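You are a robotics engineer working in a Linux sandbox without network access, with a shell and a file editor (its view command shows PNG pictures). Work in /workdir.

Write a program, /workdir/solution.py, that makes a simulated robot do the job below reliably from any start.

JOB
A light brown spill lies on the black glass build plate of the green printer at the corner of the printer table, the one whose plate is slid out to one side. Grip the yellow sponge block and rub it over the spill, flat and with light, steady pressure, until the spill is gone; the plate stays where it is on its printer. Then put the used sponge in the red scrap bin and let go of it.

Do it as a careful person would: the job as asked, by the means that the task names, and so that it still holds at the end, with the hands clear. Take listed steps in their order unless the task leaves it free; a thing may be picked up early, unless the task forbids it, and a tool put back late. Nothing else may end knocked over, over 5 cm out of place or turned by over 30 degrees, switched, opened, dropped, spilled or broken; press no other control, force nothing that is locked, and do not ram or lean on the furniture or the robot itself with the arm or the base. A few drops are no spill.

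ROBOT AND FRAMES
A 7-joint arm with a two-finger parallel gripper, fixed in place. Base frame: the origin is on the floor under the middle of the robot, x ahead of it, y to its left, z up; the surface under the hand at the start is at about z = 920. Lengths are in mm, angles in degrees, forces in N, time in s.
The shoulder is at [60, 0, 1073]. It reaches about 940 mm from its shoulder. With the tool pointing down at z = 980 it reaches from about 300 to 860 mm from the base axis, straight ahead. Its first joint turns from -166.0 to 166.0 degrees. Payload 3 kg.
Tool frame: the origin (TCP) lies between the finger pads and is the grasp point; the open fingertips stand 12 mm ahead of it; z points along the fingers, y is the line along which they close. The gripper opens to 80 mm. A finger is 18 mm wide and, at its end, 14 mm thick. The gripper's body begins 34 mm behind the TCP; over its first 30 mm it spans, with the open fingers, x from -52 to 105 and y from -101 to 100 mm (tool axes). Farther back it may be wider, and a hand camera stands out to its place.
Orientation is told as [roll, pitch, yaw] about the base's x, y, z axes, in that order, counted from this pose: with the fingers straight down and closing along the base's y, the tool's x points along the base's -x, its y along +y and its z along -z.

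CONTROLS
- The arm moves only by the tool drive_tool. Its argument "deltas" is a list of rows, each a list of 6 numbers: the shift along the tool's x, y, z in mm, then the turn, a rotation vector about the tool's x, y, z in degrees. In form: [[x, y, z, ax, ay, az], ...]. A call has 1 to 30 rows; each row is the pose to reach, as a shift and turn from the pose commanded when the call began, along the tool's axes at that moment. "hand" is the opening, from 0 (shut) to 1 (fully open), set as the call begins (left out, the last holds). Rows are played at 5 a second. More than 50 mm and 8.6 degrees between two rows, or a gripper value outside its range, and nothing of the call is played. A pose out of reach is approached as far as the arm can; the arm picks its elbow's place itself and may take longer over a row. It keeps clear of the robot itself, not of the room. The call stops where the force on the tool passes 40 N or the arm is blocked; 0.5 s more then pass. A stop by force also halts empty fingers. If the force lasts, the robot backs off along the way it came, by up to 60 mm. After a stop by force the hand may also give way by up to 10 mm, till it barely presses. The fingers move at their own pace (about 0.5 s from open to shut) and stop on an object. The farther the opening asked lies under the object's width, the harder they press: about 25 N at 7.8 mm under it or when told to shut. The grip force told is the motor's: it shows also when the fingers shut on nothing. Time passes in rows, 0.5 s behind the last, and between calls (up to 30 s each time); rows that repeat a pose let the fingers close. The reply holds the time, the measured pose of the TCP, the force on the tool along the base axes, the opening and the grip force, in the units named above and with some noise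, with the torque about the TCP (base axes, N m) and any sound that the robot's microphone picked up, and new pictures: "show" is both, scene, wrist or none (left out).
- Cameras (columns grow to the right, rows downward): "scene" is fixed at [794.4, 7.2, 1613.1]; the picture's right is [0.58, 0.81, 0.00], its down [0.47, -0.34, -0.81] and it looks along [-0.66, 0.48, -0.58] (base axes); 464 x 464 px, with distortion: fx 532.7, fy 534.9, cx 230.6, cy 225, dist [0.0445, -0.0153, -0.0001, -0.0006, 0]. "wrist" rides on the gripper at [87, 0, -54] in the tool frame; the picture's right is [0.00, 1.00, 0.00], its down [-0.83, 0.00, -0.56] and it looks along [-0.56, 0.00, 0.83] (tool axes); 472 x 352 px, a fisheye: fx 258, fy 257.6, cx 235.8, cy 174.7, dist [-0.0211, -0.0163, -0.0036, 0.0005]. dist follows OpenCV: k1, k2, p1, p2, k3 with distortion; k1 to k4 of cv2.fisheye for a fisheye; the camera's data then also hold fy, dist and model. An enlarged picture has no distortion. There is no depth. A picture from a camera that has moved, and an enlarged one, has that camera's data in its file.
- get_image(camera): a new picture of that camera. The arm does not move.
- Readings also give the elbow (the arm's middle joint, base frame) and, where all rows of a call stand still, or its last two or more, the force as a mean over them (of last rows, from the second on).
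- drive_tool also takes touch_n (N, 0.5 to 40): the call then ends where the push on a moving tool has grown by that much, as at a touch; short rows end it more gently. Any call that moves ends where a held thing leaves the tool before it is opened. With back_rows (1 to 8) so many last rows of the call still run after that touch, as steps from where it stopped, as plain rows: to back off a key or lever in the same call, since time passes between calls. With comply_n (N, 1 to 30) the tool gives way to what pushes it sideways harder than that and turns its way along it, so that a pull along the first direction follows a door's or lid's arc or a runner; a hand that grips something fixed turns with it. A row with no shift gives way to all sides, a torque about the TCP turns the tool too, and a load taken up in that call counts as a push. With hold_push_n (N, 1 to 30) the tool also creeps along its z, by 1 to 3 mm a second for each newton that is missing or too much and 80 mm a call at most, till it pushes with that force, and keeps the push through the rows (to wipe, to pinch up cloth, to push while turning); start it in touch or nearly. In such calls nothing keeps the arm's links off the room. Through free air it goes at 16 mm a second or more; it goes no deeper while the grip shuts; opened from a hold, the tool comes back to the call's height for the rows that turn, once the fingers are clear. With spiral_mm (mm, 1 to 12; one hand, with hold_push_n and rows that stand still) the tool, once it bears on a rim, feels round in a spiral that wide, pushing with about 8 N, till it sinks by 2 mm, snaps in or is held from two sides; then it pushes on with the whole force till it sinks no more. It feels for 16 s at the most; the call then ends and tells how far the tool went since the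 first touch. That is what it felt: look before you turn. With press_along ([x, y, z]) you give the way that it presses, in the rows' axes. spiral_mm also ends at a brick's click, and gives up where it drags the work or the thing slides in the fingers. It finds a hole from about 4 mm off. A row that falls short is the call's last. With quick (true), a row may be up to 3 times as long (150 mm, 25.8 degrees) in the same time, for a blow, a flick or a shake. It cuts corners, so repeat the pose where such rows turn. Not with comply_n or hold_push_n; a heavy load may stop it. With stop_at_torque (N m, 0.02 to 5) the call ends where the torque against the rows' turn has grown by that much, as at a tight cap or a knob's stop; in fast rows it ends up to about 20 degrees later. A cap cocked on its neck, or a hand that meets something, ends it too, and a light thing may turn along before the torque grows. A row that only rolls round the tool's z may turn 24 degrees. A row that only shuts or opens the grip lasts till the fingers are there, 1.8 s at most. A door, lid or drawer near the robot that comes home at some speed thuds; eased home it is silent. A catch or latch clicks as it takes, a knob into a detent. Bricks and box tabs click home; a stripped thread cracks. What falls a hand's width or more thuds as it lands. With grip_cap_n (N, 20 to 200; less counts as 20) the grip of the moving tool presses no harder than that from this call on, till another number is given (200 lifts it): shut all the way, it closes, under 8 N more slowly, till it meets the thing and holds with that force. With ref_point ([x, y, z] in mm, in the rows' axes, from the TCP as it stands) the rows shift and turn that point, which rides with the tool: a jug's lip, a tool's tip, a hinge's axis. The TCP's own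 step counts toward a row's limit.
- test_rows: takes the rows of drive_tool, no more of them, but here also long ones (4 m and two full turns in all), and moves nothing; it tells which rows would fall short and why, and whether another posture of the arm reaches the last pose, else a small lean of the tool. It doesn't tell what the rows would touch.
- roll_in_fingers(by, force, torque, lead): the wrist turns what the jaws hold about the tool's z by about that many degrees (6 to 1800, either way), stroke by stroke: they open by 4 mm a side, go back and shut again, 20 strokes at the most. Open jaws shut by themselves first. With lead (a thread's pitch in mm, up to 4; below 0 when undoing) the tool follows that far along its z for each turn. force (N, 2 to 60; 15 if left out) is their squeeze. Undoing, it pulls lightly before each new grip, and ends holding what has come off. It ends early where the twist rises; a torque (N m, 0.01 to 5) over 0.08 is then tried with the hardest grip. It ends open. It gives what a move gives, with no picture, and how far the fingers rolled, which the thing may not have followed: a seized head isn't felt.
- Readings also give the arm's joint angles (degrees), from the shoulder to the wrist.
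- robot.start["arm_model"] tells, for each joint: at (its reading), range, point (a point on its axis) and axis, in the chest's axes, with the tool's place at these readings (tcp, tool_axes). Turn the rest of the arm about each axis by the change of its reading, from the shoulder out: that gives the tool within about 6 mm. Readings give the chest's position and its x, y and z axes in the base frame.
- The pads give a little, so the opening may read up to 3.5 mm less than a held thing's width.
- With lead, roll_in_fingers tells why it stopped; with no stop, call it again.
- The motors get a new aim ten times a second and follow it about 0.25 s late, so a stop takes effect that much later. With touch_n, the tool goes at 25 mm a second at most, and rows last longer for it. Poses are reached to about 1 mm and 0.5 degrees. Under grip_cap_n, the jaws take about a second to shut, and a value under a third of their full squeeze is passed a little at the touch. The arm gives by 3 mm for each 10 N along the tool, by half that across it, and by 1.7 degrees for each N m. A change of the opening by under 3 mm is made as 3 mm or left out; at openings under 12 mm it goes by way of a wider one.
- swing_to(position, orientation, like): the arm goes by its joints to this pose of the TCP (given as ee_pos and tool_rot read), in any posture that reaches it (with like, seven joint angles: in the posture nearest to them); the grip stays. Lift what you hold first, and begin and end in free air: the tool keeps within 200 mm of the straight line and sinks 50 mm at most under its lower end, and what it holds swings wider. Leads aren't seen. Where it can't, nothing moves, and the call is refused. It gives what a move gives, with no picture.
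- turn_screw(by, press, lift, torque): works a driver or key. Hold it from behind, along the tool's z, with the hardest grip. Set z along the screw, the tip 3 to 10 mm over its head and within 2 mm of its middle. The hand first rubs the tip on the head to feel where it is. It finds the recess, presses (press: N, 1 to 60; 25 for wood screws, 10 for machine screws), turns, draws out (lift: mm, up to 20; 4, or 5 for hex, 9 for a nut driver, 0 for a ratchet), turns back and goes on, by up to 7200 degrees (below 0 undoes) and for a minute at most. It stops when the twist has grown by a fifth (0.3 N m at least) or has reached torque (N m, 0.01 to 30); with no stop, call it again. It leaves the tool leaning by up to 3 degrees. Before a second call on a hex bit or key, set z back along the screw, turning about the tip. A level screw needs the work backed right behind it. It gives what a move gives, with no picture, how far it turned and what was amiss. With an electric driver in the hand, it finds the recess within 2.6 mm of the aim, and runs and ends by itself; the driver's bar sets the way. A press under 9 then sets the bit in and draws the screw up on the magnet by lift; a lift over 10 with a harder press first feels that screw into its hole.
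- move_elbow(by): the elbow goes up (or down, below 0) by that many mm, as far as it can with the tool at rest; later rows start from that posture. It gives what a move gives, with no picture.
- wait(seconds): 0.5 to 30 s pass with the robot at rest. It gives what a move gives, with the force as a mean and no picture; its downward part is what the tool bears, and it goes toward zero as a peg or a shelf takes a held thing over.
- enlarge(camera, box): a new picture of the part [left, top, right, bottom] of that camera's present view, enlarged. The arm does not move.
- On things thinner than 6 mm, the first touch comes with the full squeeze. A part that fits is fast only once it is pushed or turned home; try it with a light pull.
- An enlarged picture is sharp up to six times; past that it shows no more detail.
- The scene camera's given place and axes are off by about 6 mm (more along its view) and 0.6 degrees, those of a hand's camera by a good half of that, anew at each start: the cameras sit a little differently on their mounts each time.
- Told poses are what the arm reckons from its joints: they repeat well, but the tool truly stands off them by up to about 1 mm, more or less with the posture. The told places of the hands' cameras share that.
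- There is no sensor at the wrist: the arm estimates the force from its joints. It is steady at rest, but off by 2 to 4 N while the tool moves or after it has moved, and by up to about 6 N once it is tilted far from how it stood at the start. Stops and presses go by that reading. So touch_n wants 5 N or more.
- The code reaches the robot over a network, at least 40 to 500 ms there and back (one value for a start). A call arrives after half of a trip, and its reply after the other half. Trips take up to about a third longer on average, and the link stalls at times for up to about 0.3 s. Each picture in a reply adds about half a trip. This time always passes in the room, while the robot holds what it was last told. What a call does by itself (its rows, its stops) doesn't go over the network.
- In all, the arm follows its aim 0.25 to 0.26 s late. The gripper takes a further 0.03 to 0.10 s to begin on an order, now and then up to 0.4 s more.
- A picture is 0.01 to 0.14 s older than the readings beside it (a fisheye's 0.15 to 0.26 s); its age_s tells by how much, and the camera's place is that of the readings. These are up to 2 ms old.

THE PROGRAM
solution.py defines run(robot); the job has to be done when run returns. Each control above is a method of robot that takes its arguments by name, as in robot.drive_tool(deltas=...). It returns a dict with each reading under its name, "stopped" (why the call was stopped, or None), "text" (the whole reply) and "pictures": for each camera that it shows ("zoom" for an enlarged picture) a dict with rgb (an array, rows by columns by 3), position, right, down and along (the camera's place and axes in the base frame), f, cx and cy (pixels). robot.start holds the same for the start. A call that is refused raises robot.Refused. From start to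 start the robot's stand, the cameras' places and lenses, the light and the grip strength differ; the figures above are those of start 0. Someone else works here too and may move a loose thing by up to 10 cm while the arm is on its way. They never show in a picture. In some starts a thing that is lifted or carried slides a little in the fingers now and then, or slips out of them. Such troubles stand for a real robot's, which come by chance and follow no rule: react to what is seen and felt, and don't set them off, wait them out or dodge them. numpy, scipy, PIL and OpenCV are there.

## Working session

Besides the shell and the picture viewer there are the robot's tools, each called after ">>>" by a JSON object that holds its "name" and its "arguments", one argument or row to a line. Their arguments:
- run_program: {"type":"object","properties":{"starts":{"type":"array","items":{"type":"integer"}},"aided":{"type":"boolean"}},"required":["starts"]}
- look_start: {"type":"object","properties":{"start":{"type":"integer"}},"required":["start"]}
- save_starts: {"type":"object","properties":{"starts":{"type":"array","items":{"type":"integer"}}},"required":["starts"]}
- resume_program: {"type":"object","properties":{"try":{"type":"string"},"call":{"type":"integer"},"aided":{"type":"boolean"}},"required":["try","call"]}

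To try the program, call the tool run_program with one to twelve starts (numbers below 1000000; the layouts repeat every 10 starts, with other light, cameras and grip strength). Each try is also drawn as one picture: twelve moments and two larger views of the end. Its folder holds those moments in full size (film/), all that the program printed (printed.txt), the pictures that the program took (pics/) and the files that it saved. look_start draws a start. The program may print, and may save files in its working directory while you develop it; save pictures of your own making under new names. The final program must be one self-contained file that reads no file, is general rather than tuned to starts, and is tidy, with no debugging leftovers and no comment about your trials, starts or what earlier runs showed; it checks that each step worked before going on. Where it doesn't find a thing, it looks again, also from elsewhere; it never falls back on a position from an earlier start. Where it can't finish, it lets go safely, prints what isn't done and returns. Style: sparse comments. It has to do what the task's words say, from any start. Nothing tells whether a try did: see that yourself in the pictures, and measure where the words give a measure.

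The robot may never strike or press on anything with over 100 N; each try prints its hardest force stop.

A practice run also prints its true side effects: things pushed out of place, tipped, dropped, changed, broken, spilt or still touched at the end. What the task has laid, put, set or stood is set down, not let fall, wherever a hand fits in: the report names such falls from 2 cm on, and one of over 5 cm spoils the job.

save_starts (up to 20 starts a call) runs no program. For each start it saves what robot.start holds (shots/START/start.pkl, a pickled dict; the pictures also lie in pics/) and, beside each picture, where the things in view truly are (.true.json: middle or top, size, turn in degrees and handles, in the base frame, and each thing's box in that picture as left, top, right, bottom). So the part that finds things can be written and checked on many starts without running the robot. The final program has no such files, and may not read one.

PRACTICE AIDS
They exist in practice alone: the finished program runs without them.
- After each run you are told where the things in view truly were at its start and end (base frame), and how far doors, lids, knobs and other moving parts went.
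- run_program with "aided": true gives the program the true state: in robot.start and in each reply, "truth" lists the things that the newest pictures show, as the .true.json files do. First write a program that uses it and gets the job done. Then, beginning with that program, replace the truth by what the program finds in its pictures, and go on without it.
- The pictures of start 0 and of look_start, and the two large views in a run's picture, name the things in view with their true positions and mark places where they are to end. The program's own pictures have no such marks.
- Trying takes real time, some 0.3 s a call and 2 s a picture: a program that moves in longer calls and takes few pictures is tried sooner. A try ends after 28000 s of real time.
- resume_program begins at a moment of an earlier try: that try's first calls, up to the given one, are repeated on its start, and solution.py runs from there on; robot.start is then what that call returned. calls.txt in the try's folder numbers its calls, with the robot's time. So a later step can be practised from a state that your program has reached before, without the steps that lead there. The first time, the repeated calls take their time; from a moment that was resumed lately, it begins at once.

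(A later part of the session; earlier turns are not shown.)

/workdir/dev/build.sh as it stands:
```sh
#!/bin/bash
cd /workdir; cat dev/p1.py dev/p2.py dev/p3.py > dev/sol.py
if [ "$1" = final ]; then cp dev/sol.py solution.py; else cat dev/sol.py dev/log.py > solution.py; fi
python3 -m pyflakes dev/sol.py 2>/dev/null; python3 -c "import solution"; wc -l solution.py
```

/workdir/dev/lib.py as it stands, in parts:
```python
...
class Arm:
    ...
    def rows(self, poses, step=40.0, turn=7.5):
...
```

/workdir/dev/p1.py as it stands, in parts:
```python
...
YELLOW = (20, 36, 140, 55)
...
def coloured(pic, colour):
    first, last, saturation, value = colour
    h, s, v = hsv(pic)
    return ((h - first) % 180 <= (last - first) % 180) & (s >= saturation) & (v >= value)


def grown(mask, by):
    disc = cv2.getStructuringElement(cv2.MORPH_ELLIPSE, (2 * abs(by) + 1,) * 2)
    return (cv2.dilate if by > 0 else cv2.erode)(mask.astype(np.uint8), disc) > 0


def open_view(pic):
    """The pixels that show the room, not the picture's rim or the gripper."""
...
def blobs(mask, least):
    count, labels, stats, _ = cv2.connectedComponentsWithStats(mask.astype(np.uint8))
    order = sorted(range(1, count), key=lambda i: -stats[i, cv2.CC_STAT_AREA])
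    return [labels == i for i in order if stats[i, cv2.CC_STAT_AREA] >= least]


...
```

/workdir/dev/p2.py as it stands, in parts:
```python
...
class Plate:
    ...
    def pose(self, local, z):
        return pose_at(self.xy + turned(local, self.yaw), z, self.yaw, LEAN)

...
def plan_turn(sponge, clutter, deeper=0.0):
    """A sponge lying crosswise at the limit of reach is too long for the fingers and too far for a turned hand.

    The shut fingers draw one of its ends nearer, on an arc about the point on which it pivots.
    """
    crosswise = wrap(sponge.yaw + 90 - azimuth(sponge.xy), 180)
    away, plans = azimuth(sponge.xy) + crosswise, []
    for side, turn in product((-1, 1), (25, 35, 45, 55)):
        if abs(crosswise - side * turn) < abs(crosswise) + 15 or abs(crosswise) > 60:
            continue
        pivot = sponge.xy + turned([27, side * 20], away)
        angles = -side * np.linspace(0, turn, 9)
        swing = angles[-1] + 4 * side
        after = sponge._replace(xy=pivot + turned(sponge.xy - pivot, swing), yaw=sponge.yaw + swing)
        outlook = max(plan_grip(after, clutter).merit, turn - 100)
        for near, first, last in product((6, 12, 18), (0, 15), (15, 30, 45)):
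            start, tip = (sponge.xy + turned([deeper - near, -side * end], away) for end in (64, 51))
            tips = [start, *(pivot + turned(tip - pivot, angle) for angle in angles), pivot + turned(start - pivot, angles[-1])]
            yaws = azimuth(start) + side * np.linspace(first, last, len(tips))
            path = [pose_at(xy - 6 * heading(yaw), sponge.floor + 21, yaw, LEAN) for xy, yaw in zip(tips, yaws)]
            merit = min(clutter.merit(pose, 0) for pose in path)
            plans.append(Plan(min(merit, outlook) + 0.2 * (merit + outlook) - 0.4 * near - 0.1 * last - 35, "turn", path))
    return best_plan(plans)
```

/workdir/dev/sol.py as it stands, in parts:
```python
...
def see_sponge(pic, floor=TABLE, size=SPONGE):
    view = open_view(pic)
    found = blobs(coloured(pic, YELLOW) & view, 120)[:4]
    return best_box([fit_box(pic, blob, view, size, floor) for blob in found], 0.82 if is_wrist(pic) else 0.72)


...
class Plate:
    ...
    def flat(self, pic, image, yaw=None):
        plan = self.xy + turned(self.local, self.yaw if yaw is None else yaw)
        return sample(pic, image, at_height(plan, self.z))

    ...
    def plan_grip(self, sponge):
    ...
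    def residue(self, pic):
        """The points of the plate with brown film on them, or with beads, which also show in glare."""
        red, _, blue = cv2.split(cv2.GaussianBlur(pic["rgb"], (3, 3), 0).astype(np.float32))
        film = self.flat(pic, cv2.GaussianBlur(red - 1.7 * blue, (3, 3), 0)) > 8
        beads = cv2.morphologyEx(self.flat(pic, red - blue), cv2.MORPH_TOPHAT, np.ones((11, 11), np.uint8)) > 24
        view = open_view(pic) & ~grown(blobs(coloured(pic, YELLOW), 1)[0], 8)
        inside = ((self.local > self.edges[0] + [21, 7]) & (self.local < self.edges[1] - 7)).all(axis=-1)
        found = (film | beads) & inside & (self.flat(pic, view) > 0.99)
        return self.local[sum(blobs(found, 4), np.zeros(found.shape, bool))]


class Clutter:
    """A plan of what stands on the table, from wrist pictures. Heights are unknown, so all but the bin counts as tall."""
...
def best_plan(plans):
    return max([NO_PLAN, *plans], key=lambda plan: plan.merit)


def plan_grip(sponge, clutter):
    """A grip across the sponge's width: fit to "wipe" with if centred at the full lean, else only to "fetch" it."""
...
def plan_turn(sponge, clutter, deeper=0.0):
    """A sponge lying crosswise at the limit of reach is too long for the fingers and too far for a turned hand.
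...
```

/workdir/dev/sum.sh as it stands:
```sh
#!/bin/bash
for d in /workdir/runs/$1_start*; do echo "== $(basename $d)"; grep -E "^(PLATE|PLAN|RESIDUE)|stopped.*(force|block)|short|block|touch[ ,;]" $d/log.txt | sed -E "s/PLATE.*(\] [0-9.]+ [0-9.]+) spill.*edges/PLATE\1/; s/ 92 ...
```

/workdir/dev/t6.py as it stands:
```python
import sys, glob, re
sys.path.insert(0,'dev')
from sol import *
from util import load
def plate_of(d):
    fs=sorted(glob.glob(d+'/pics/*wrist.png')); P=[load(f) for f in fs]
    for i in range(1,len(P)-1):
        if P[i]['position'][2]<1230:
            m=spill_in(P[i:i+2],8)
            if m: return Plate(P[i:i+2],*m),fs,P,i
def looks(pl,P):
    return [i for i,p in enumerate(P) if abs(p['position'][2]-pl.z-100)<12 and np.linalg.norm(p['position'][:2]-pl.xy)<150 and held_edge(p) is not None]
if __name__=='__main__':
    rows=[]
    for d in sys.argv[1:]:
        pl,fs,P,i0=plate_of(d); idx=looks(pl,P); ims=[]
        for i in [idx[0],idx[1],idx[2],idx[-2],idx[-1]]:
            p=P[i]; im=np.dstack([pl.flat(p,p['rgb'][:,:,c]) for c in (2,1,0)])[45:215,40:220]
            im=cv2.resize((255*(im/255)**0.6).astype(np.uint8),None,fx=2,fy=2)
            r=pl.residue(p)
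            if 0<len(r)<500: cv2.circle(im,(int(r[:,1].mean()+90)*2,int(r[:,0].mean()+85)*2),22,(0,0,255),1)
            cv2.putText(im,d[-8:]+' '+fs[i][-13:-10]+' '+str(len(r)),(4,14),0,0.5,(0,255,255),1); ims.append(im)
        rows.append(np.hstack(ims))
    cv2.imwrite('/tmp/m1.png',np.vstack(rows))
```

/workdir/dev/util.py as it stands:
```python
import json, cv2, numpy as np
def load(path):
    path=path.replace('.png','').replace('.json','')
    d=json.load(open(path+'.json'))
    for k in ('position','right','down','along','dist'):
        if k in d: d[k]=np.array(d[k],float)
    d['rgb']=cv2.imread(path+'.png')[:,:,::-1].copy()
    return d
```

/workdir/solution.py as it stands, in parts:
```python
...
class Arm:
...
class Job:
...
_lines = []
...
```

>>> {"name": "run_program", "arguments": {
  "starts": [30,39,36,23,31]
}}

```text
start 30: the program ran to its end; ended at 187 s after 112 calls; force stops 0; side effects: none; picture: runs/016_start30/film.png
truly, at the start (base frame, mm): sponge middle [60.0, 890.0, 934.0]; scrap bin top [100.0, 460.0, 924.0], turned 0.0 degrees; printer one feed wheel middle [606.0, 530.0, 1108.0], turned to -0.0 degrees (shut 0.0, open 360.0); printer one idler lever middle [624.0, 532.0, 1130.0], turned to -0.0 degrees (shut 0.0, open 50.0); glass build plate middle [586.0, 452.0, 988.0], turned -125.0 degrees; printer one bed middle [586.0, 452.0, 981.0], slid to 75.0 (shut 0.0, open 75.0); filament spool middle [725.0, 379.0, 1280.0], turned 145.0 degrees; memory stick middle [497.0, 547.0, 977.0], turned -125.0 degrees; printer one arm middle [716.0, 406.0, 1105.0], slid to -0.0 (shut 0.0, open 62.0); printer one lift carriage middle [744.0, 407.0, 1106.0], slid to 40.0 (shut 0.0, open 40.0); printer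 one print button middle [528.0, 575.0, 960.0], slid to -0.0 (shut 0.0, open 3.0); printer one home button middle [544.0, 598.0, 960.0], slid to -0.0 (shut 0.0, open 3.0); printer one heat button middle [560.0, 621.0, 960.0], slid to -0.0 (shut 0.0, open 3.0); scrap bin middle [100.0, 460.0, 955.0], turned 0.0 degrees; filament tangle middle [101.0, 455.0, 931.0], turned 47.0 degrees
truly, at the end (base frame, mm): sponge middle [102.0, 475.0, 953.0]; scrap bin top [100.0, 460.0, 924.0], turned 0.0 degrees; scrap bin middle [100.0, 460.0, 955.0], turned 0.0 degrees; filament tangle middle [102.0, 455.0, 931.0], turned 46.0 degrees; curved visor middle [-133.0, 628.0, 1010.0], turned -4.0 degrees; microfibre cloth middle [92.0, 703.0, 921.0], its own corners [[-1.0, 593.0, 921.0], [196.0, 608.0, 921.0], [182.0, 806.0, 921.0], [-15.0, 791.0, 921.0]], 100% lying open; headband middle [-130.0, 669.0, 926.0], turned -4.0 degrees; memory stick middle [497.0, 547.0, 977.0], turned -125.0 degrees; bed glue dauber middle [-70.0, 850.0, 972.0], turned 0.0 degrees
truly, parts that move: printer one feed wheel turns from 0 (shut) to 360 (open) degrees: -0 at the start, -0 to -0 on the way, -0 at the end; printer one idler lever turns from 0 (shut) to 50 (open) degrees: -0 at the start, -0 to -0 on the way, -0 at the end; printer one bed slides from 0 (shut) to 75 (open) mm: 75 at the start, 75 to 75 on the way, 75 at the end; printer one arm slides from 0 (shut) to 62 (open) mm: -0 at the start, -0 to -0 on the way, -0 at the end; printer one lift carriage slides from 0 (shut) to 40 (open) mm: 40 at the start, 40 to 40 on the way, 40 at the end; printer one print button slides from 0 (shut) to 3 (open) mm: -0 at the start, -0 to -0 on the way, -0 at the end; printer one home button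 slides from 0 (shut) to 3 (open) mm: -0 at the start, -0 to -0 on the way, -0 at the end; printer one heat button slides from 0 (shut) to 3 (open) mm: -0 at the start, -0 to -0 on the way, -0 at the end
The spill is wiped up.
The sponge is in the scrap bin.

start 39: the program ran to its end; ended at 220 s after 116 calls; force stops 0; side effects: none; picture: runs/016_start39/film.png
truly, at the start (base frame, mm): sponge middle [60.0, 890.0, 934.0]; scrap bin top [100.0, 460.0, 924.0], turned 0.0 degrees; scrap bin middle [100.0, 460.0, 955.0], turned 0.0 degrees; filament tangle middle [101.0, 455.0, 931.0], turned 47.0 degrees; memory stick middle [497.0, 547.0, 977.0], turned -125.0 degrees; printer one feed wheel middle [606.0, 530.0, 1108.0], turned to -0.0 degrees (shut 0.0, open 360.0); glass build plate middle [586.0, 452.0, 988.0], turned -125.0 degrees; printer one idler lever middle [624.0, 532.0, 1130.0], turned to -0.0 degrees (shut 0.0, open 50.0); printer one bed middle [586.0, 452.0, 981.0], slid to 75.0 (shut 0.0, open 75.0)
truly, at the end (base frame, mm): sponge middle [93.0, 482.0, 953.0]; scrap bin top [100.0, 460.0, 924.0], turned 0.0 degrees; scrap bin middle [100.0, 460.0, 955.0], turned 0.0 degrees; filament tangle middle [102.0, 455.0, 931.0], turned 46.0 degrees; curved visor middle [-133.0, 628.0, 1010.0], turned -4.0 degrees; microfibre cloth middle [92.0, 703.0, 921.0], its own corners [[-1.0, 593.0, 921.0], [196.0, 608.0, 921.0], [182.0, 806.0, 921.0], [-15.0, 791.0, 921.0]], 100% lying open; headband middle [-130.0, 669.0, 926.0], turned -4.0 degrees; bed glue dauber middle [-70.0, 850.0, 972.0], turned 0.0 degrees; memory stick middle [497.0, 547.0, 977.0], turned -125.0 degrees; curved visor middle [-308.0, 648.0,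 1010.0], turned 3.0 degrees; glue dish middle [-70.0, 850.0, 926.0], turned 0.0 degrees
truly, parts that move: printer one feed wheel turns from 0 (shut) to 360 (open) degrees: -0 at the start, -0 to -0 on the way, -0 at the end; printer one idler lever turns from 0 (shut) to 50 (open) degrees: -0 at the start, -0 to -0 on the way, -0 at the end; printer one bed slides from 0 (shut) to 75 (open) mm: 75 at the start, 75 to 75 on the way, 75 at the end; printer one arm slides from 0 (shut) to 62 (open) mm: -0 at the start, -0 to -0 on the way, -0 at the end; printer one lift carriage slides from 0 (shut) to 40 (open) mm: 40 at the start, 40 to 40 on the way, 40 at the end; printer one home button slides from 0 (shut) to 3 (open) mm: -0 at the start, -0 to -0 on the way, -0 at the end; printer one heat button slides from 0 (shut) to 3 (open) mm: -0 at the start, -0 to -0 on the way, -0 at the end; printer one power switch turns from 0 (shut) to 50 (open) degrees: 50 at the start, 50 to 50 on the way, 50 at the end
The spill is wiped up.
The sponge is in the scrap bin.

start 36: the program ran to its end; ended at 165 s after 100 calls; force stops 0; side effects: none; picture: runs/016_start36/film.png
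truly, at the start (base frame, mm): sponge middle [60.0, 890.0, 934.0]; scrap bin top [100.0, 460.0, 924.0], turned 0.0 degrees; printer one feed wheel middle [606.0, 530.0, 1108.0], turned to -0.0 degrees (shut 0.0, open 360.0); memory stick middle [497.0, 547.0, 977.0], turned -125.0 degrees; printer one idler lever middle [624.0, 532.0, 1130.0], turned to -0.0 degrees (shut 0.0, open 50.0); glass build plate middle [586.0, 452.0, 988.0], turned -125.0 degrees; printer one bed middle [586.0, 452.0, 981.0], slid to 75.0 (shut 0.0, open 75.0); scrap bin middle [100.0, 460.0, 955.0], turned 0.0 degrees; filament tangle middle [101.0, 455.0, 931.0], turned 47.0 degrees; printer one print button middle [528.0, 575.0, 960.0], slid to -0.0 (shut 0.0, open 3.0); filament spool middle [725.0, 379.0, 1280.0], turned 145.0 degrees; printer one arm middle [716.0, 406.0, 1105.0], slid to -0.0 (shut 0.0, open 62.0); printer one home button middle [544.0, 598.0, 960.0], slid to -0.0 (shut 0.0, open 3.0); printer one heat button middle [560.0, 621.0, 960.0], slid to -0.0 (shut 0.0, open 3.0); printer one lift carriage middle [744.0, 407.0, 1106.0], slid to 40.0 (shut 0.0, open 40.0)
truly, at the end (base frame, mm): sponge middle [90.0, 480.0, 953.0]; scrap bin top [100.0, 460.0, 924.0], turned 0.0 degrees; scrap bin middle [100.0, 460.0, 955.0], turned 0.0 degrees; filament tangle middle [102.0, 454.0, 931.0], turned 46.0 degrees; curved visor middle [-133.0, 628.0, 1010.0], turned -4.0 degrees; microfibre cloth middle [92.0, 703.0, 921.0], its own corners [[-1.0, 593.0, 921.0], [196.0, 608.0, 921.0], [182.0, 806.0, 921.0], [-15.0, 791.0, 921.0]], 100% lying open; headband middle [-130.0, 669.0, 926.0], turned -4.0 degrees; bed glue dauber middle [-70.0, 850.0, 972.0], turned 0.0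 degrees; memory stick middle [497.0, 547.0, 977.0], turned -125.0 degrees; curved visor middle [-308.0, 648.0, 1010.0], turned 3.0 degrees; glue dish middle [-70.0, 850.0, 926.0], turned 0.0 degrees
truly, parts that move: printer one feed wheel turns from 0 (shut) to 360 (open) degrees: -0 at the start, -0 to -0 on the way, -0 at the end; printer one idler lever turns from 0 (shut) to 50 (open) degrees: -0 at the start, -0 to -0 on the way, -0 at the end; printer one bed slides from 0 (shut) to 75 (open) mm: 75 at the start, 75 to 75 on the way, 75 at the end; printer one print button slides from 0 (shut) to 3 (open) mm: -0 at the start, -0 to -0 on the way, -0 at the end; printer one arm slides from 0 (shut) to 62 (open) mm: -0 at the start, -0 to -0 on the way, -0 at the end; printer one home button slides from 0 (shut) to 3 (open) mm: -0 at the start, -0 to -0 on the way, -0 at the end; printer one heat button slides from 0 (shut) to 3 (open) mm: -0 at the start, -0 to -0 on the way, -0 at the end; printer one lift carriage slides from 0 (shut) to 40 (open) mm: 40 at the start, 40 to 40 on the way, 40 at the end
The spill is wiped up.
The sponge is in the scrap bin.

start 23: the program ran to its end; ended at 171 s after 99 calls; force stops 0; side effects: none; picture: runs/016_start23/film.png
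truly, at the start (base frame, mm): sponge middle [60.0, 890.0, 934.0]; scrap bin top [100.0, 460.0, 924.0], turned 0.0 degrees; glass build plate middle [586.0, 452.0, 988.0], turned -125.0 degrees; scrap bin middle [100.0, 460.0, 955.0], turned 0.0 degrees; printer one bed middle [586.0, 452.0, 981.0], slid to 75.0 (shut 0.0, open 75.0); filament tangle middle [101.0, 455.0, 931.0], turned 47.0 degrees; printer one feed wheel middle [606.0, 530.0, 1108.0], turned to -0.0 degrees (shut 0.0, open 360.0); memory stick middle [497.0, 547.0, 977.0], turned -125.0 degrees; printer one idler lever middle [624.0, 532.0, 1130.0], turned to -0.0 degrees (shut 0.0, open 50.0); filament spool middle [725.0, 379.0, 1280.0], turned 145.0 degrees; printer one arm middle [716.0, 406.0, 1105.0], slid to -0.0 (shut 0.0, open 62.0); printer one print button middle [528.0, 575.0, 960.0], slid to -0.0 (shut 0.0, open 3.0)
truly, at the end (base frame, mm): sponge middle [102.0, 472.0, 953.0]; scrap bin top [100.0, 460.0, 924.0], turned 0.0 degrees; scrap bin middle [100.0, 460.0, 955.0], turned 0.0 degrees; filament tangle middle [102.0, 456.0, 931.0], turned 46.0 degrees; curved visor middle [-133.0, 628.0, 1010.0], turned -4.0 degrees; microfibre cloth middle [92.0, 703.0, 921.0], its own corners [[-1.0, 593.0, 921.0], [196.0, 608.0, 921.0], [182.0, 806.0, 921.0], [-15.0, 791.0, 921.0]], 100% lying open; headband middle [-130.0, 669.0, 926.0], turned -4.0 degrees; memory stick middle [497.0, 547.0, 977.0], turned -125.0 degrees; bed glue dauber middle [-70.0, 850.0, 972.0], turned 0.0 degrees
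truly, parts that move: printer one bed slides from 0 (shut) to 75 (open) mm: 75 at the start, 75 to 75 on the way, 75 at the end; printer one feed wheel turns from 0 (shut) to 360 (open) degrees: -0 at the start, -0 to -0 on the way, -0 at the end; printer one idler lever turns from 0 (shut) to 50 (open) degrees: -0 at the start, -0 to -0 on the way, -0 at the end; printer one arm slides from 0 (shut) to 62 (open) mm: -0 at the start, -0 to -0 on the way, -0 at the end; printer one print button slides from 0 (shut) to 3 (open) mm: -0 at the start, -0 to -0 on the way, -0 at the end; printer one lift carriage slides from 0 (shut) to 40 (open) mm: 40 at the start, 40 to 40 on the way, 40 at the end; printer one home button slides from 0 (shut) to 3 (open) mm: -0 at the start, -0 to -0 on the way, -0 at the end; printer one heat button slides from 0 (shut) to 3 (open) mm: -0 at the start, -0 to -0 on the way, -0 at the end
The spill is wiped up.
The sponge is in the scrap bin.

start 31: the program ran to its end; ended at 195 s after 100 calls; force stops 0; side effects: none; picture: runs/016_start31/film.png
truly, at the start (base frame, mm): sponge middle [160.0, 840.0, 934.0]; scrap bin top [200.0, 410.0, 924.0], turned 0.0 degrees; curved visor middle [-33.0, 578.0, 1010.0], turned -4.0 degrees; headband middle [-30.0, 619.0, 926.0], turned -4.0 degrees; curved visor middle [-208.0, 598.0, 1010.0], turned 3.0 degrees; scrap bin middle [200.0, 410.0, 955.0], turned 0.0 degrees; filament tangle middle [201.0, 405.0, 931.0], turned 47.0 degrees; microfibre cloth middle [192.0, 653.0, 921.0], its own corners [[99.0, 543.0, 921.0], [296.0, 558.0, 921.0], [282.0, 756.0, 921.0], [85.0, 741.0, 921.0]], 100% lying open; bed glue dauber middle [30.0, 800.0, 972.0], turned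 0.0 degrees; glue dish middle [30.0, 800.0, 926.0], turned 0.0 degrees
truly, at the end (base frame, mm): sponge middle [202.0, 435.0, 953.0]; scrap bin top [200.0, 410.0, 924.0], turned 0.0 degrees; scrap bin middle [200.0, 410.0, 955.0], turned 0.0 degrees; filament tangle middle [201.0, 405.0, 931.0], turned 46.0 degrees; curved visor middle [-33.0, 578.0, 1010.0], turned -4.0 degrees; microfibre cloth middle [192.0, 653.0, 921.0], its own corners [[99.0, 543.0, 921.0], [296.0, 558.0, 921.0], [282.0, 756.0, 921.0], [85.0, 741.0, 921.0]], 100% lying open; headband middle [-30.0, 619.0, 926.0], turned -4.0 degrees; memory stick middle [597.0, 497.0, 977.0], turned -125.0 degrees; bed glue dauber middle [30.0, 800.0, 972.0], turned 0.0 degrees
truly, parts that move: printer one feed wheel turns from 0 (shut) to 360 (open) degrees: -0 at the start, -0 to -0 on the way, -0 at the end; printer one idler lever turns from 0 (shut) to 50 (open) degrees: -0 at the start, -0 to -0 on the way, -0 at the end; printer one arm slides from 0 (shut) to 62 (open) mm: -0 at the start, -0 to -0 on the way, -0 at the end; printer one bed slides from 0 (shut) to 75 (open) mm: 75 at the start, 75 to 75 on the way, 75 at the end; printer one lift carriage slides from 0 (shut) to 40 (open) mm: 40 at the start, 40 to 40 on the way, 40 at the end; printer one print button slides from 0 (shut) to 3 (open) mm: -0 at the start, -0 to -0 on the way, -0 at the end; printer one home button slides from 0 (shut) to 3 (open) mm: -0 at the start, -0 to -0 on the way, -0 at the end; printer one heat button slides from 0 (shut) to 3 (open) mm: -0 at the start, -0 to -0 on the way, -0 at the end
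The spill is wiped up.
The sponge is in the scrap bin.
```

```bash
cd /workdir; grep SHIFT runs/016_*/log.txt; dev/sum.sh 016 | paste - - - | cut -c1-520; python3 dev/t6.py runs/016_*
```

```text
runs/016_start23/log.txt:SHIFT [-1.8  0.5 -0.1] pics 6
runs/016_start30/log.txt:SHIFT [2.9 5.2 8. ] pics 6
runs/016_start31/log.txt:SHIFT [  3.7  -0.3 -11.3] pics 6
runs/016_start36/log.txt:SHIFT [ -1.9  -2.8 -10.6] pics 6
runs/016_start39/log.txt:SHIFT [-2.4  4.7  3.5] pics 6
== 016_start23	PLATE] 988.7 54.5 [-77 -80 64 80] rub [-11 -46 13 50] lim [-25 -52 20 52];PLAN turn 18 [ 61.7 890.2] 10.1 0.98;PLAN fetch 44 [ 38.8 876.6] 129.5 0.97;PLAN wipe 75 [355.3 644.1] 58.0 0.94;RESIDUE 0 ;RESIDUE 0 ;	rub z 1009.2, F  2.3 3.1 1.2 1.1 3.0 1.7 2.9
== 016_start30	PLATE] 989.1 54.6 [-77 -79 64 80] rub [-10 -45 13 50] lim [-24 -51 20 52];PLAN turn 30 [ 59.9 886.5] 9.4 0.98;PLAN fetch 52 [ 33 873.4] 136.8 0.98;PLAN wipe 75 [346.9 637.9] 63.7 0.98;RESIDUE 0 ;RESIDUE 0 ;	rub z 1008.5, F  2.9 3.3 3.2 3.9 2.6 3.3 2.4
== 016_start31	PLATE] 990.5 55.9 [-76 -76 63 81] rub [-10 -45 12 50] lim [-24 -48 19 53];PLAN turn 43 [163.9 838.6] 9.7 0.96;PLAN turn 27 [145.8 835.3] 165.1 0.97;PLAN wipe 67 [133.8 832.5] 143.3 0.97;RESIDUE 66 [-41 -6];RESIDUE 70 [-42 -5];RESIDUE 0 ;RESIDUE 0 ;	rub z 1008.1, F  4.4 4.7 3.3 4.3 4.0 4.0 4.6 3.8 3.2
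== 016_start36	PLATE] 991.1 55.6 [-78 -77 65 80] rub [-11 -45 14 50] lim [-25 -49 21 52];PLAN turn 13 [ 59.7 892.6] 9.9 0.97;PLAN fetch 43 [ 30.8 880.4] 134.9 0.97;PLAN wipe 75 [351.3 638.3] 63.9 0.95;RESIDUE 0 ;RESIDUE 0 ;	rub z 1008.9, F  3.8 3.7 3.6 3.7 5.2 4.4 2.7
== 016_start39	PLATE] 989.4 55.6 [-77 -79 66 80] rub [-12 -46 15 51] lim [-26 -51 22 52];PLAN turn 18 [ 61 890.8] 10.5 0.96;PLAN turn 12 [ 38.5 882.8] 147.9 0.97;PLAN fetch 34 [ 27.7 881 ] 122.7 0.96;PLAN wipe 70 [343.4 573 ] 83.5 0.94;RESIDUE 8 [-28 52];RESIDUE 0 ;RESIDUE 0 ;RESIDUE 0 ;	rub z 1008.6, F  3.4 3.2 2.3 1.8 4.0 2.6 3.4 3.5 2.2
```

View /tmp/m1.png

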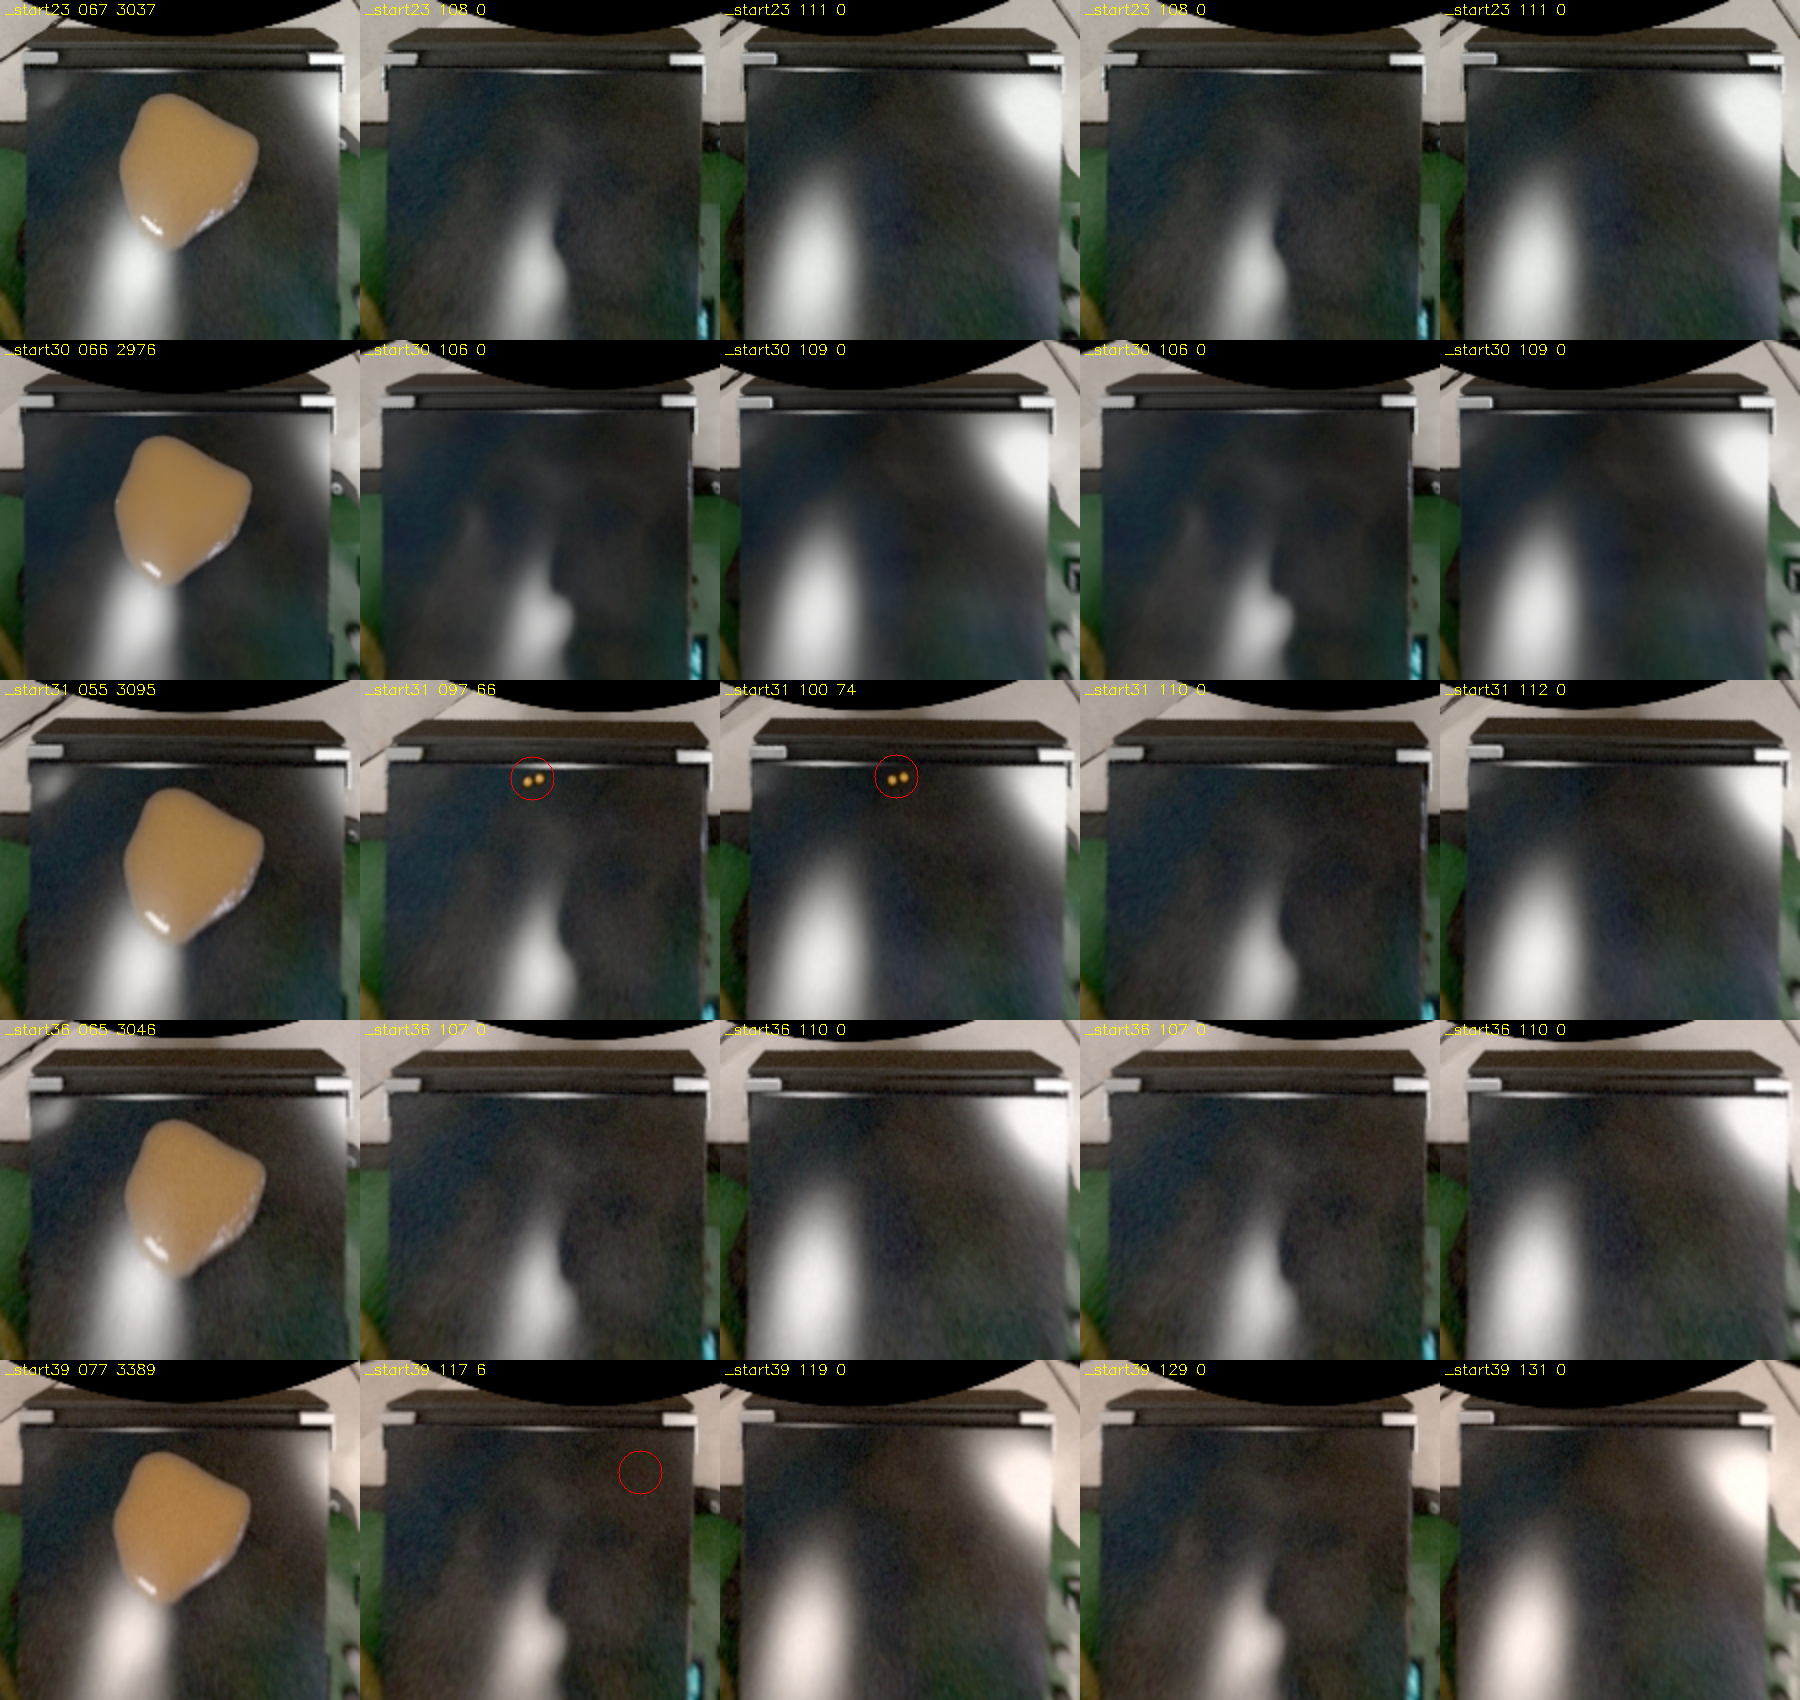

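```bash
cd /workdir; cat > dev/r1.py <<'E'
import sys, pickle, os
sys.path.insert(0,'dev')
from t6 import *
np.set_printoptions(precision=0,suppress=True,linewidth=200)
def scores(self,pic):
    red, _, blue = cv2.split(cv2.GaussianBlur(pic["rgb"], (3, 3), 0).astype(np.float32))
    film = self.flat(pic, cv2.GaussianBlur(red - 1.7 * blue, (3, 3), 0))
    beads = cv2.morphologyEx(self.flat(pic, red - blue), cv2.MORPH_TOPHAT, np.ones((11, 11), np.uint8))
    view = open_view(pic) & ~grown(blobs(coloured(pic, YELLOW), 1)[0], 8)
    inside = ((self.local > self.edges[0] + [21, 7]) & (self.local < self.edges[1] - 7)).all(axis=-1)& (self.flat(pic, view) > 0.99)
    out=[]
    for m in (film,beads):
        m=np.where(inside,cv2.erode(m,np.ones((2,2),np.uint8)),-99); out.append(f"{m.max():.0f}"+(str(self.local[np.unravel_index(m.argmax(),m.shape)].astype(int)).replace(' ','_') if m.max()>(4,16)[len(out)] else ''))
    return '/'.join(out)
for d in sys.argv[1:]:
    pl,fs,P,i0=plate_of(d); idx=looks(pl,P)
    print(d[5:].replace('start',''),' '.join(scores(pl,P[i]) for i in idx[:7]))
E
python3 dev/r1.py runs/012_* runs/013_start2[14567] runs/014_start{28,29,31,32,33,34,35,36,37,38,39} runs/016*
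```

```text
012_21 65[-4__1]/16 5[-45__23]/40[_38_-12] 21[_40_-12]/58[_40_-12] 6[-46__21]/39[_37_-13] 20[_38_-14]/56[_38_-14] 7[-46__25]/40[_37_-12] 15[_37_-13]/50[_37_-13]
012_22 72[-18__-3]/32[_26_-22] 4[-33__50]/7 2/5
012_23 67[-7__0]/24[_31_-16] 60[-46__-6]/97[-46__-6] 71[-45__-5]/91[-46__-5] 63[-46__-6]/91[-46__-6] 69[-45__-5]/101[-45__-5] 70[-46__-6]/107[-46__-6] 70[-46__-5]/96[-46__-5]
012_24 69[-5__3]/28[_27_-20] 15[_39_-14]/77[_39_-14] 53[_38_-14]/108[_38_-14] 12[_38_-13]/71[_39_-13] 46[_37_-14]/94[_37_-14] 15[_39_-12]/80[_39_-12] 41[_38_-12]/88[_38_-12]
013_21 67[-6__7]/14 7[-43__22]/6 5[-37__-8]/3
013_24 69[-13__-1]/24[_30_-17] 2/6 1/4
013_25 64[-6__1]/17[-11__38] 5[-25__55]/5 3/4
013_26 72[-7__7]/34[_31_-21] 1/5 0/5
013_27 69[-5__1]/18[36_-8] 5[-28__54]/5 3/4
014_28 59[-9__1]/17[_27_-22] 2/3 0/4
014_29 70[-8__1]/20[_42_-12] 148[-33__-3]/175[-33__-3] 161[-37__-3]/165[-34___0] 4[-28__44]/9 5[-55__14]/11
014_31 66[-4__0]/15 145[-31__-2]/166[-31__-2] 135[-32__-1]/149[-32__-1] 3/6 3/5
014_32 67[-10___4]/24[_30_-18] 134[-40___0]/160[-37__-6] 158[-36_-12]/181[-36_-12] 1/8 0/3
014_33 67[-5__0]/15 2/4 3/4
014_34 66[-6__0]/17[34_-6] 2/7 2/6
014_35 59[-9__4]/19[35_-4] -0/6 -0/10
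014_36 70[-9__2]/16[-10__41] 94[-40__-3]/122[-40__-3] 113[-40__-3]/137[-40__-3] 4/6 3/6
014_37 62[-8_-3]/15 0/5 0/4
014_38 68[2_4]/13 2/5 3/5
014_39 84[-9__0]/18[34_-8] 138[-42__-7]/157[-42__-7] 149[-43__-6]/162[-43__-5] 7[-35__48]/25[-56__72] 10[-44__-6]/18[-56__64] 7[-24__63]/23[-56__70] 7[-33___6]/18[-56__66]
016_23 65[-7__9]/15 2/5 2/4
016_30 63[-4__2]/15 1/3 -0/3
016_31 66[-10___0]/16[41_-2] 87[-34__-6]/135[-34__-6] 99[-36___2]/124[-35__-4] 3/5 2/5
016_36 67[4_5]/15 5[-23__56]/9 4[-19__16]/5
016_39 82[-4__3]/22[-55__64] 8[-28__51]/23[-55__69] 7[-25__-5]/19[-55__63] 8[-29__42]/23[-55__71] 7[-34__-1]/16[-13__56]
```

```bash
cd /workdir; sed -i 's/(3, 3), 0)) > 8$/(3, 3), 0)) > 20/; s/np.uint8)) > 24$/np.uint8)) > 31/; s/self.edges\[0\] + \[21, 7\]/self.edges[0] + [24, 7]/' dev/p2.py; dev/build.sh; grep -n "> 20$\|> 31$\|24, 7" dev/p2.py
cat > dev/c7.py <<'E'
import sys, pickle, time
sys.path.insert(0,'dev')
from sol import *
for d,o,P,i0 in pickle.load(open('/tmp/Q.pkl','rb')):
    if d[-2:] not in ('33','21','22'): continue
    c=Clutter(P[i0+2:i0+4]); s0=see_sponge(P[i0+3]); print(d[-2:],o,'rows y +100..-100, cols x -100..100'); t=time.time()
    for dy in range(100,-101,-25):
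        row=[]
        for dx in range(-100,101,25):
            if np.hypot(dx,dy)>105: row.append('      '); continue
            s=s0._replace(xy=s0.xy+[dx,dy]); p=best_plan([plan_grip(s,c),plan_turn(s,c)])
            row.append(f"{p.kind[0]}{p.merit:4.0f} " if p.kind else '  --  ')
        print(''.join(row))
    print(round((time.time()-t)/55,2))
E
python3 dev/c7.py
```

```text
885 solution.py
93:        film = self.flat(pic, cv2.GaussianBlur(red - 1.7 * blue, (3, 3), 0)) > 20
94:        beads = cv2.morphologyEx(self.flat(pic, red - blue), cv2.MORPH_TOPHAT, np.ones((11, 11), np.uint8)) > 31
96:        inside = ((self.local > self.edges[0] + [24, 7]) & (self.local < self.edges[1] - 7)).all(axis=-1)
22 [ 50. -50.] rows y +100..-100, cols x -100..100
                    --    --    --                    
              --    --    --    --    --              
        --  t-117 t -89 t   7 t  21 t -85 t  11       
  --    --  t  -8 t  26 t  54 t  61 t  59 t  61 t  57 
  --    --    --  t  38 t  59 t  61 t  63 t  64 t  64 
  --    --    --  t  37 t  58 t  61 t  63 t  64 t  64 
      w  47 f  24 f  40 t  53 t  62 t  63 t  64       
            w  72 w  72 w  72 w  69 w  69             
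                  w  72 w  72 w  72                   
0.28
21 [100. -50.] rows y +100..-100, cols x -100..100
                    --    --    --                    
              --    --    --  t-116 t-118             
        --    --  t-104 t -90   --  t-128   --        
  --    --    --  t   8 t  25 t  49 t  55   --    --  
  --    --    --  t  27 t  42 t  61 t  63   --    --  
  --    --    --  t  10 t  43 t  61 w  42 f  25   --  
      f  18 f  31 f  37 t  47 t  61 w  39 w  35       
            w  69 w  69 w  69 t  61 f  57             
                  w  72 w  72 w  72                   
0.24
33 [0. 0.] rows y +100..-100, cols x -100..100
                    --    --    --                    
              --    --    --    --    --              
        --    --    --    --    --    --    --        
  --    --    --    --    --    --    --    --  t -85 
  --    --  t-102 t -13 t  17 t  24 t  25 t -83 t  28 
  --    --  t  -2 t  30 t  53 t  63 t  64 t  64 t  61 
        --  t  19 t  46 t  62 t  64 t  64 t  64       
            t  25 t  54 t  64 t  63 t  63             
                  w  69 t  61 t  61                   
0.33
```

```bash
cd /workdir; sed -i 's/product((-1, 1), (25, 35, 45, 55))/product((-1, 1), (25, 35, 45, 55, 70))/; s/turn - 100)$/min(turn, 55) - 100)/' dev/p2.py; python3 - <<'E'
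import pickle
modes={1:'carry',2:'hover',3:'fetch',4:'tobin',5:'shift',7:'wiping',8:'lift',6:'nearbin'}
table={tuple(pickle.load(open(f'/workdir/shots/{n}/start.pkl','rb'))['ee_pos']):m for n,m in modes.items()}
open('/workdir/dev/inject.py','w').write(f'''
_TABLE = {table!r}
_state = dict(mode=None, done=False, job=None)
_drive2 = Arm.drive
def _inj(self, rows, **o):
    job, mode = _state["job"], _state["mode"]
    frac = None
    if self.edge is not None and not _state["done"]:
        to_plate = np.linalg.norm(rows[-1][:2] - job.plate.xy) < 70
        long = np.linalg.norm(rows[-1][:2] - self.pose[:2]) > 180
        if mode == "carry" and long and to_plate: frac = 0.45
        if mode == "hover" and long and to_plate: frac = 1.0
        if mode == "fetch" and long and not to_plate: frac = 0.4
        if mode == "tobin" and long and job.wiped: frac = 0.35
        if mode == "nearbin" and long and job.wiped: frac = 0.55
        if mode == "wiping" and len(rows) == 30: frac = 0.9
        if mode == "lift" and rows[-1][2] > 1060: frac = 0.7
        if mode == "shift" and long and to_plate:
            _state["done"] = True; self.edge += 40
            job.bin = job.bin._replace(xy=job.bin.xy + [70, 70])
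    if frac is None:
        return _drive2(self, rows, **o)
    _state["done"] = True
    k = max(1, int(frac * len(rows)))
    _drive2(self, rows[:k], **o)
    _lines.append("INJECT " + mode)
    _drive2(self, (rows[k:k + 2] + [rows[min(k + 1, len(rows) - 1)]] * 2), hand=0.8)
    _drive2(self, [self.pose] * 2, hand=0.5)
    return "the held thing left the tool"
Arm.drive = _inj
_init = Job.__init__
def _i(self, robot):
    _init(self, robot); _state["job"] = self; _state["done"] = False
    key = min(_TABLE, key=lambda k: np.linalg.norm(np.subtract(k, robot.start["ee_pos"])))
    _state["mode"] = _TABLE[key]; print("mode", _state["mode"])
Job.__init__ = _i
''')
print(table)
E
dev/build.sh; cat dev/inject.py >> solution.py; python3 -c "import solution"
```

```text
{(279.9, 257.8, 1215.1): 'carry', (411.9, 216.3, 1240.4): 'hover', (340.9, 168.2, 1256.6): 'fetch', (28.4, 469.9, 1191.3): 'tobin', (91.3, 529.9, 1215.7): 'shift', (386.8, 273.6, 1256.3): 'wiping', (-72.9, 396.0, 1257.4): 'lift', (434.6, 297.6, 1183.2): 'nearbin'}
885 solution.py
```

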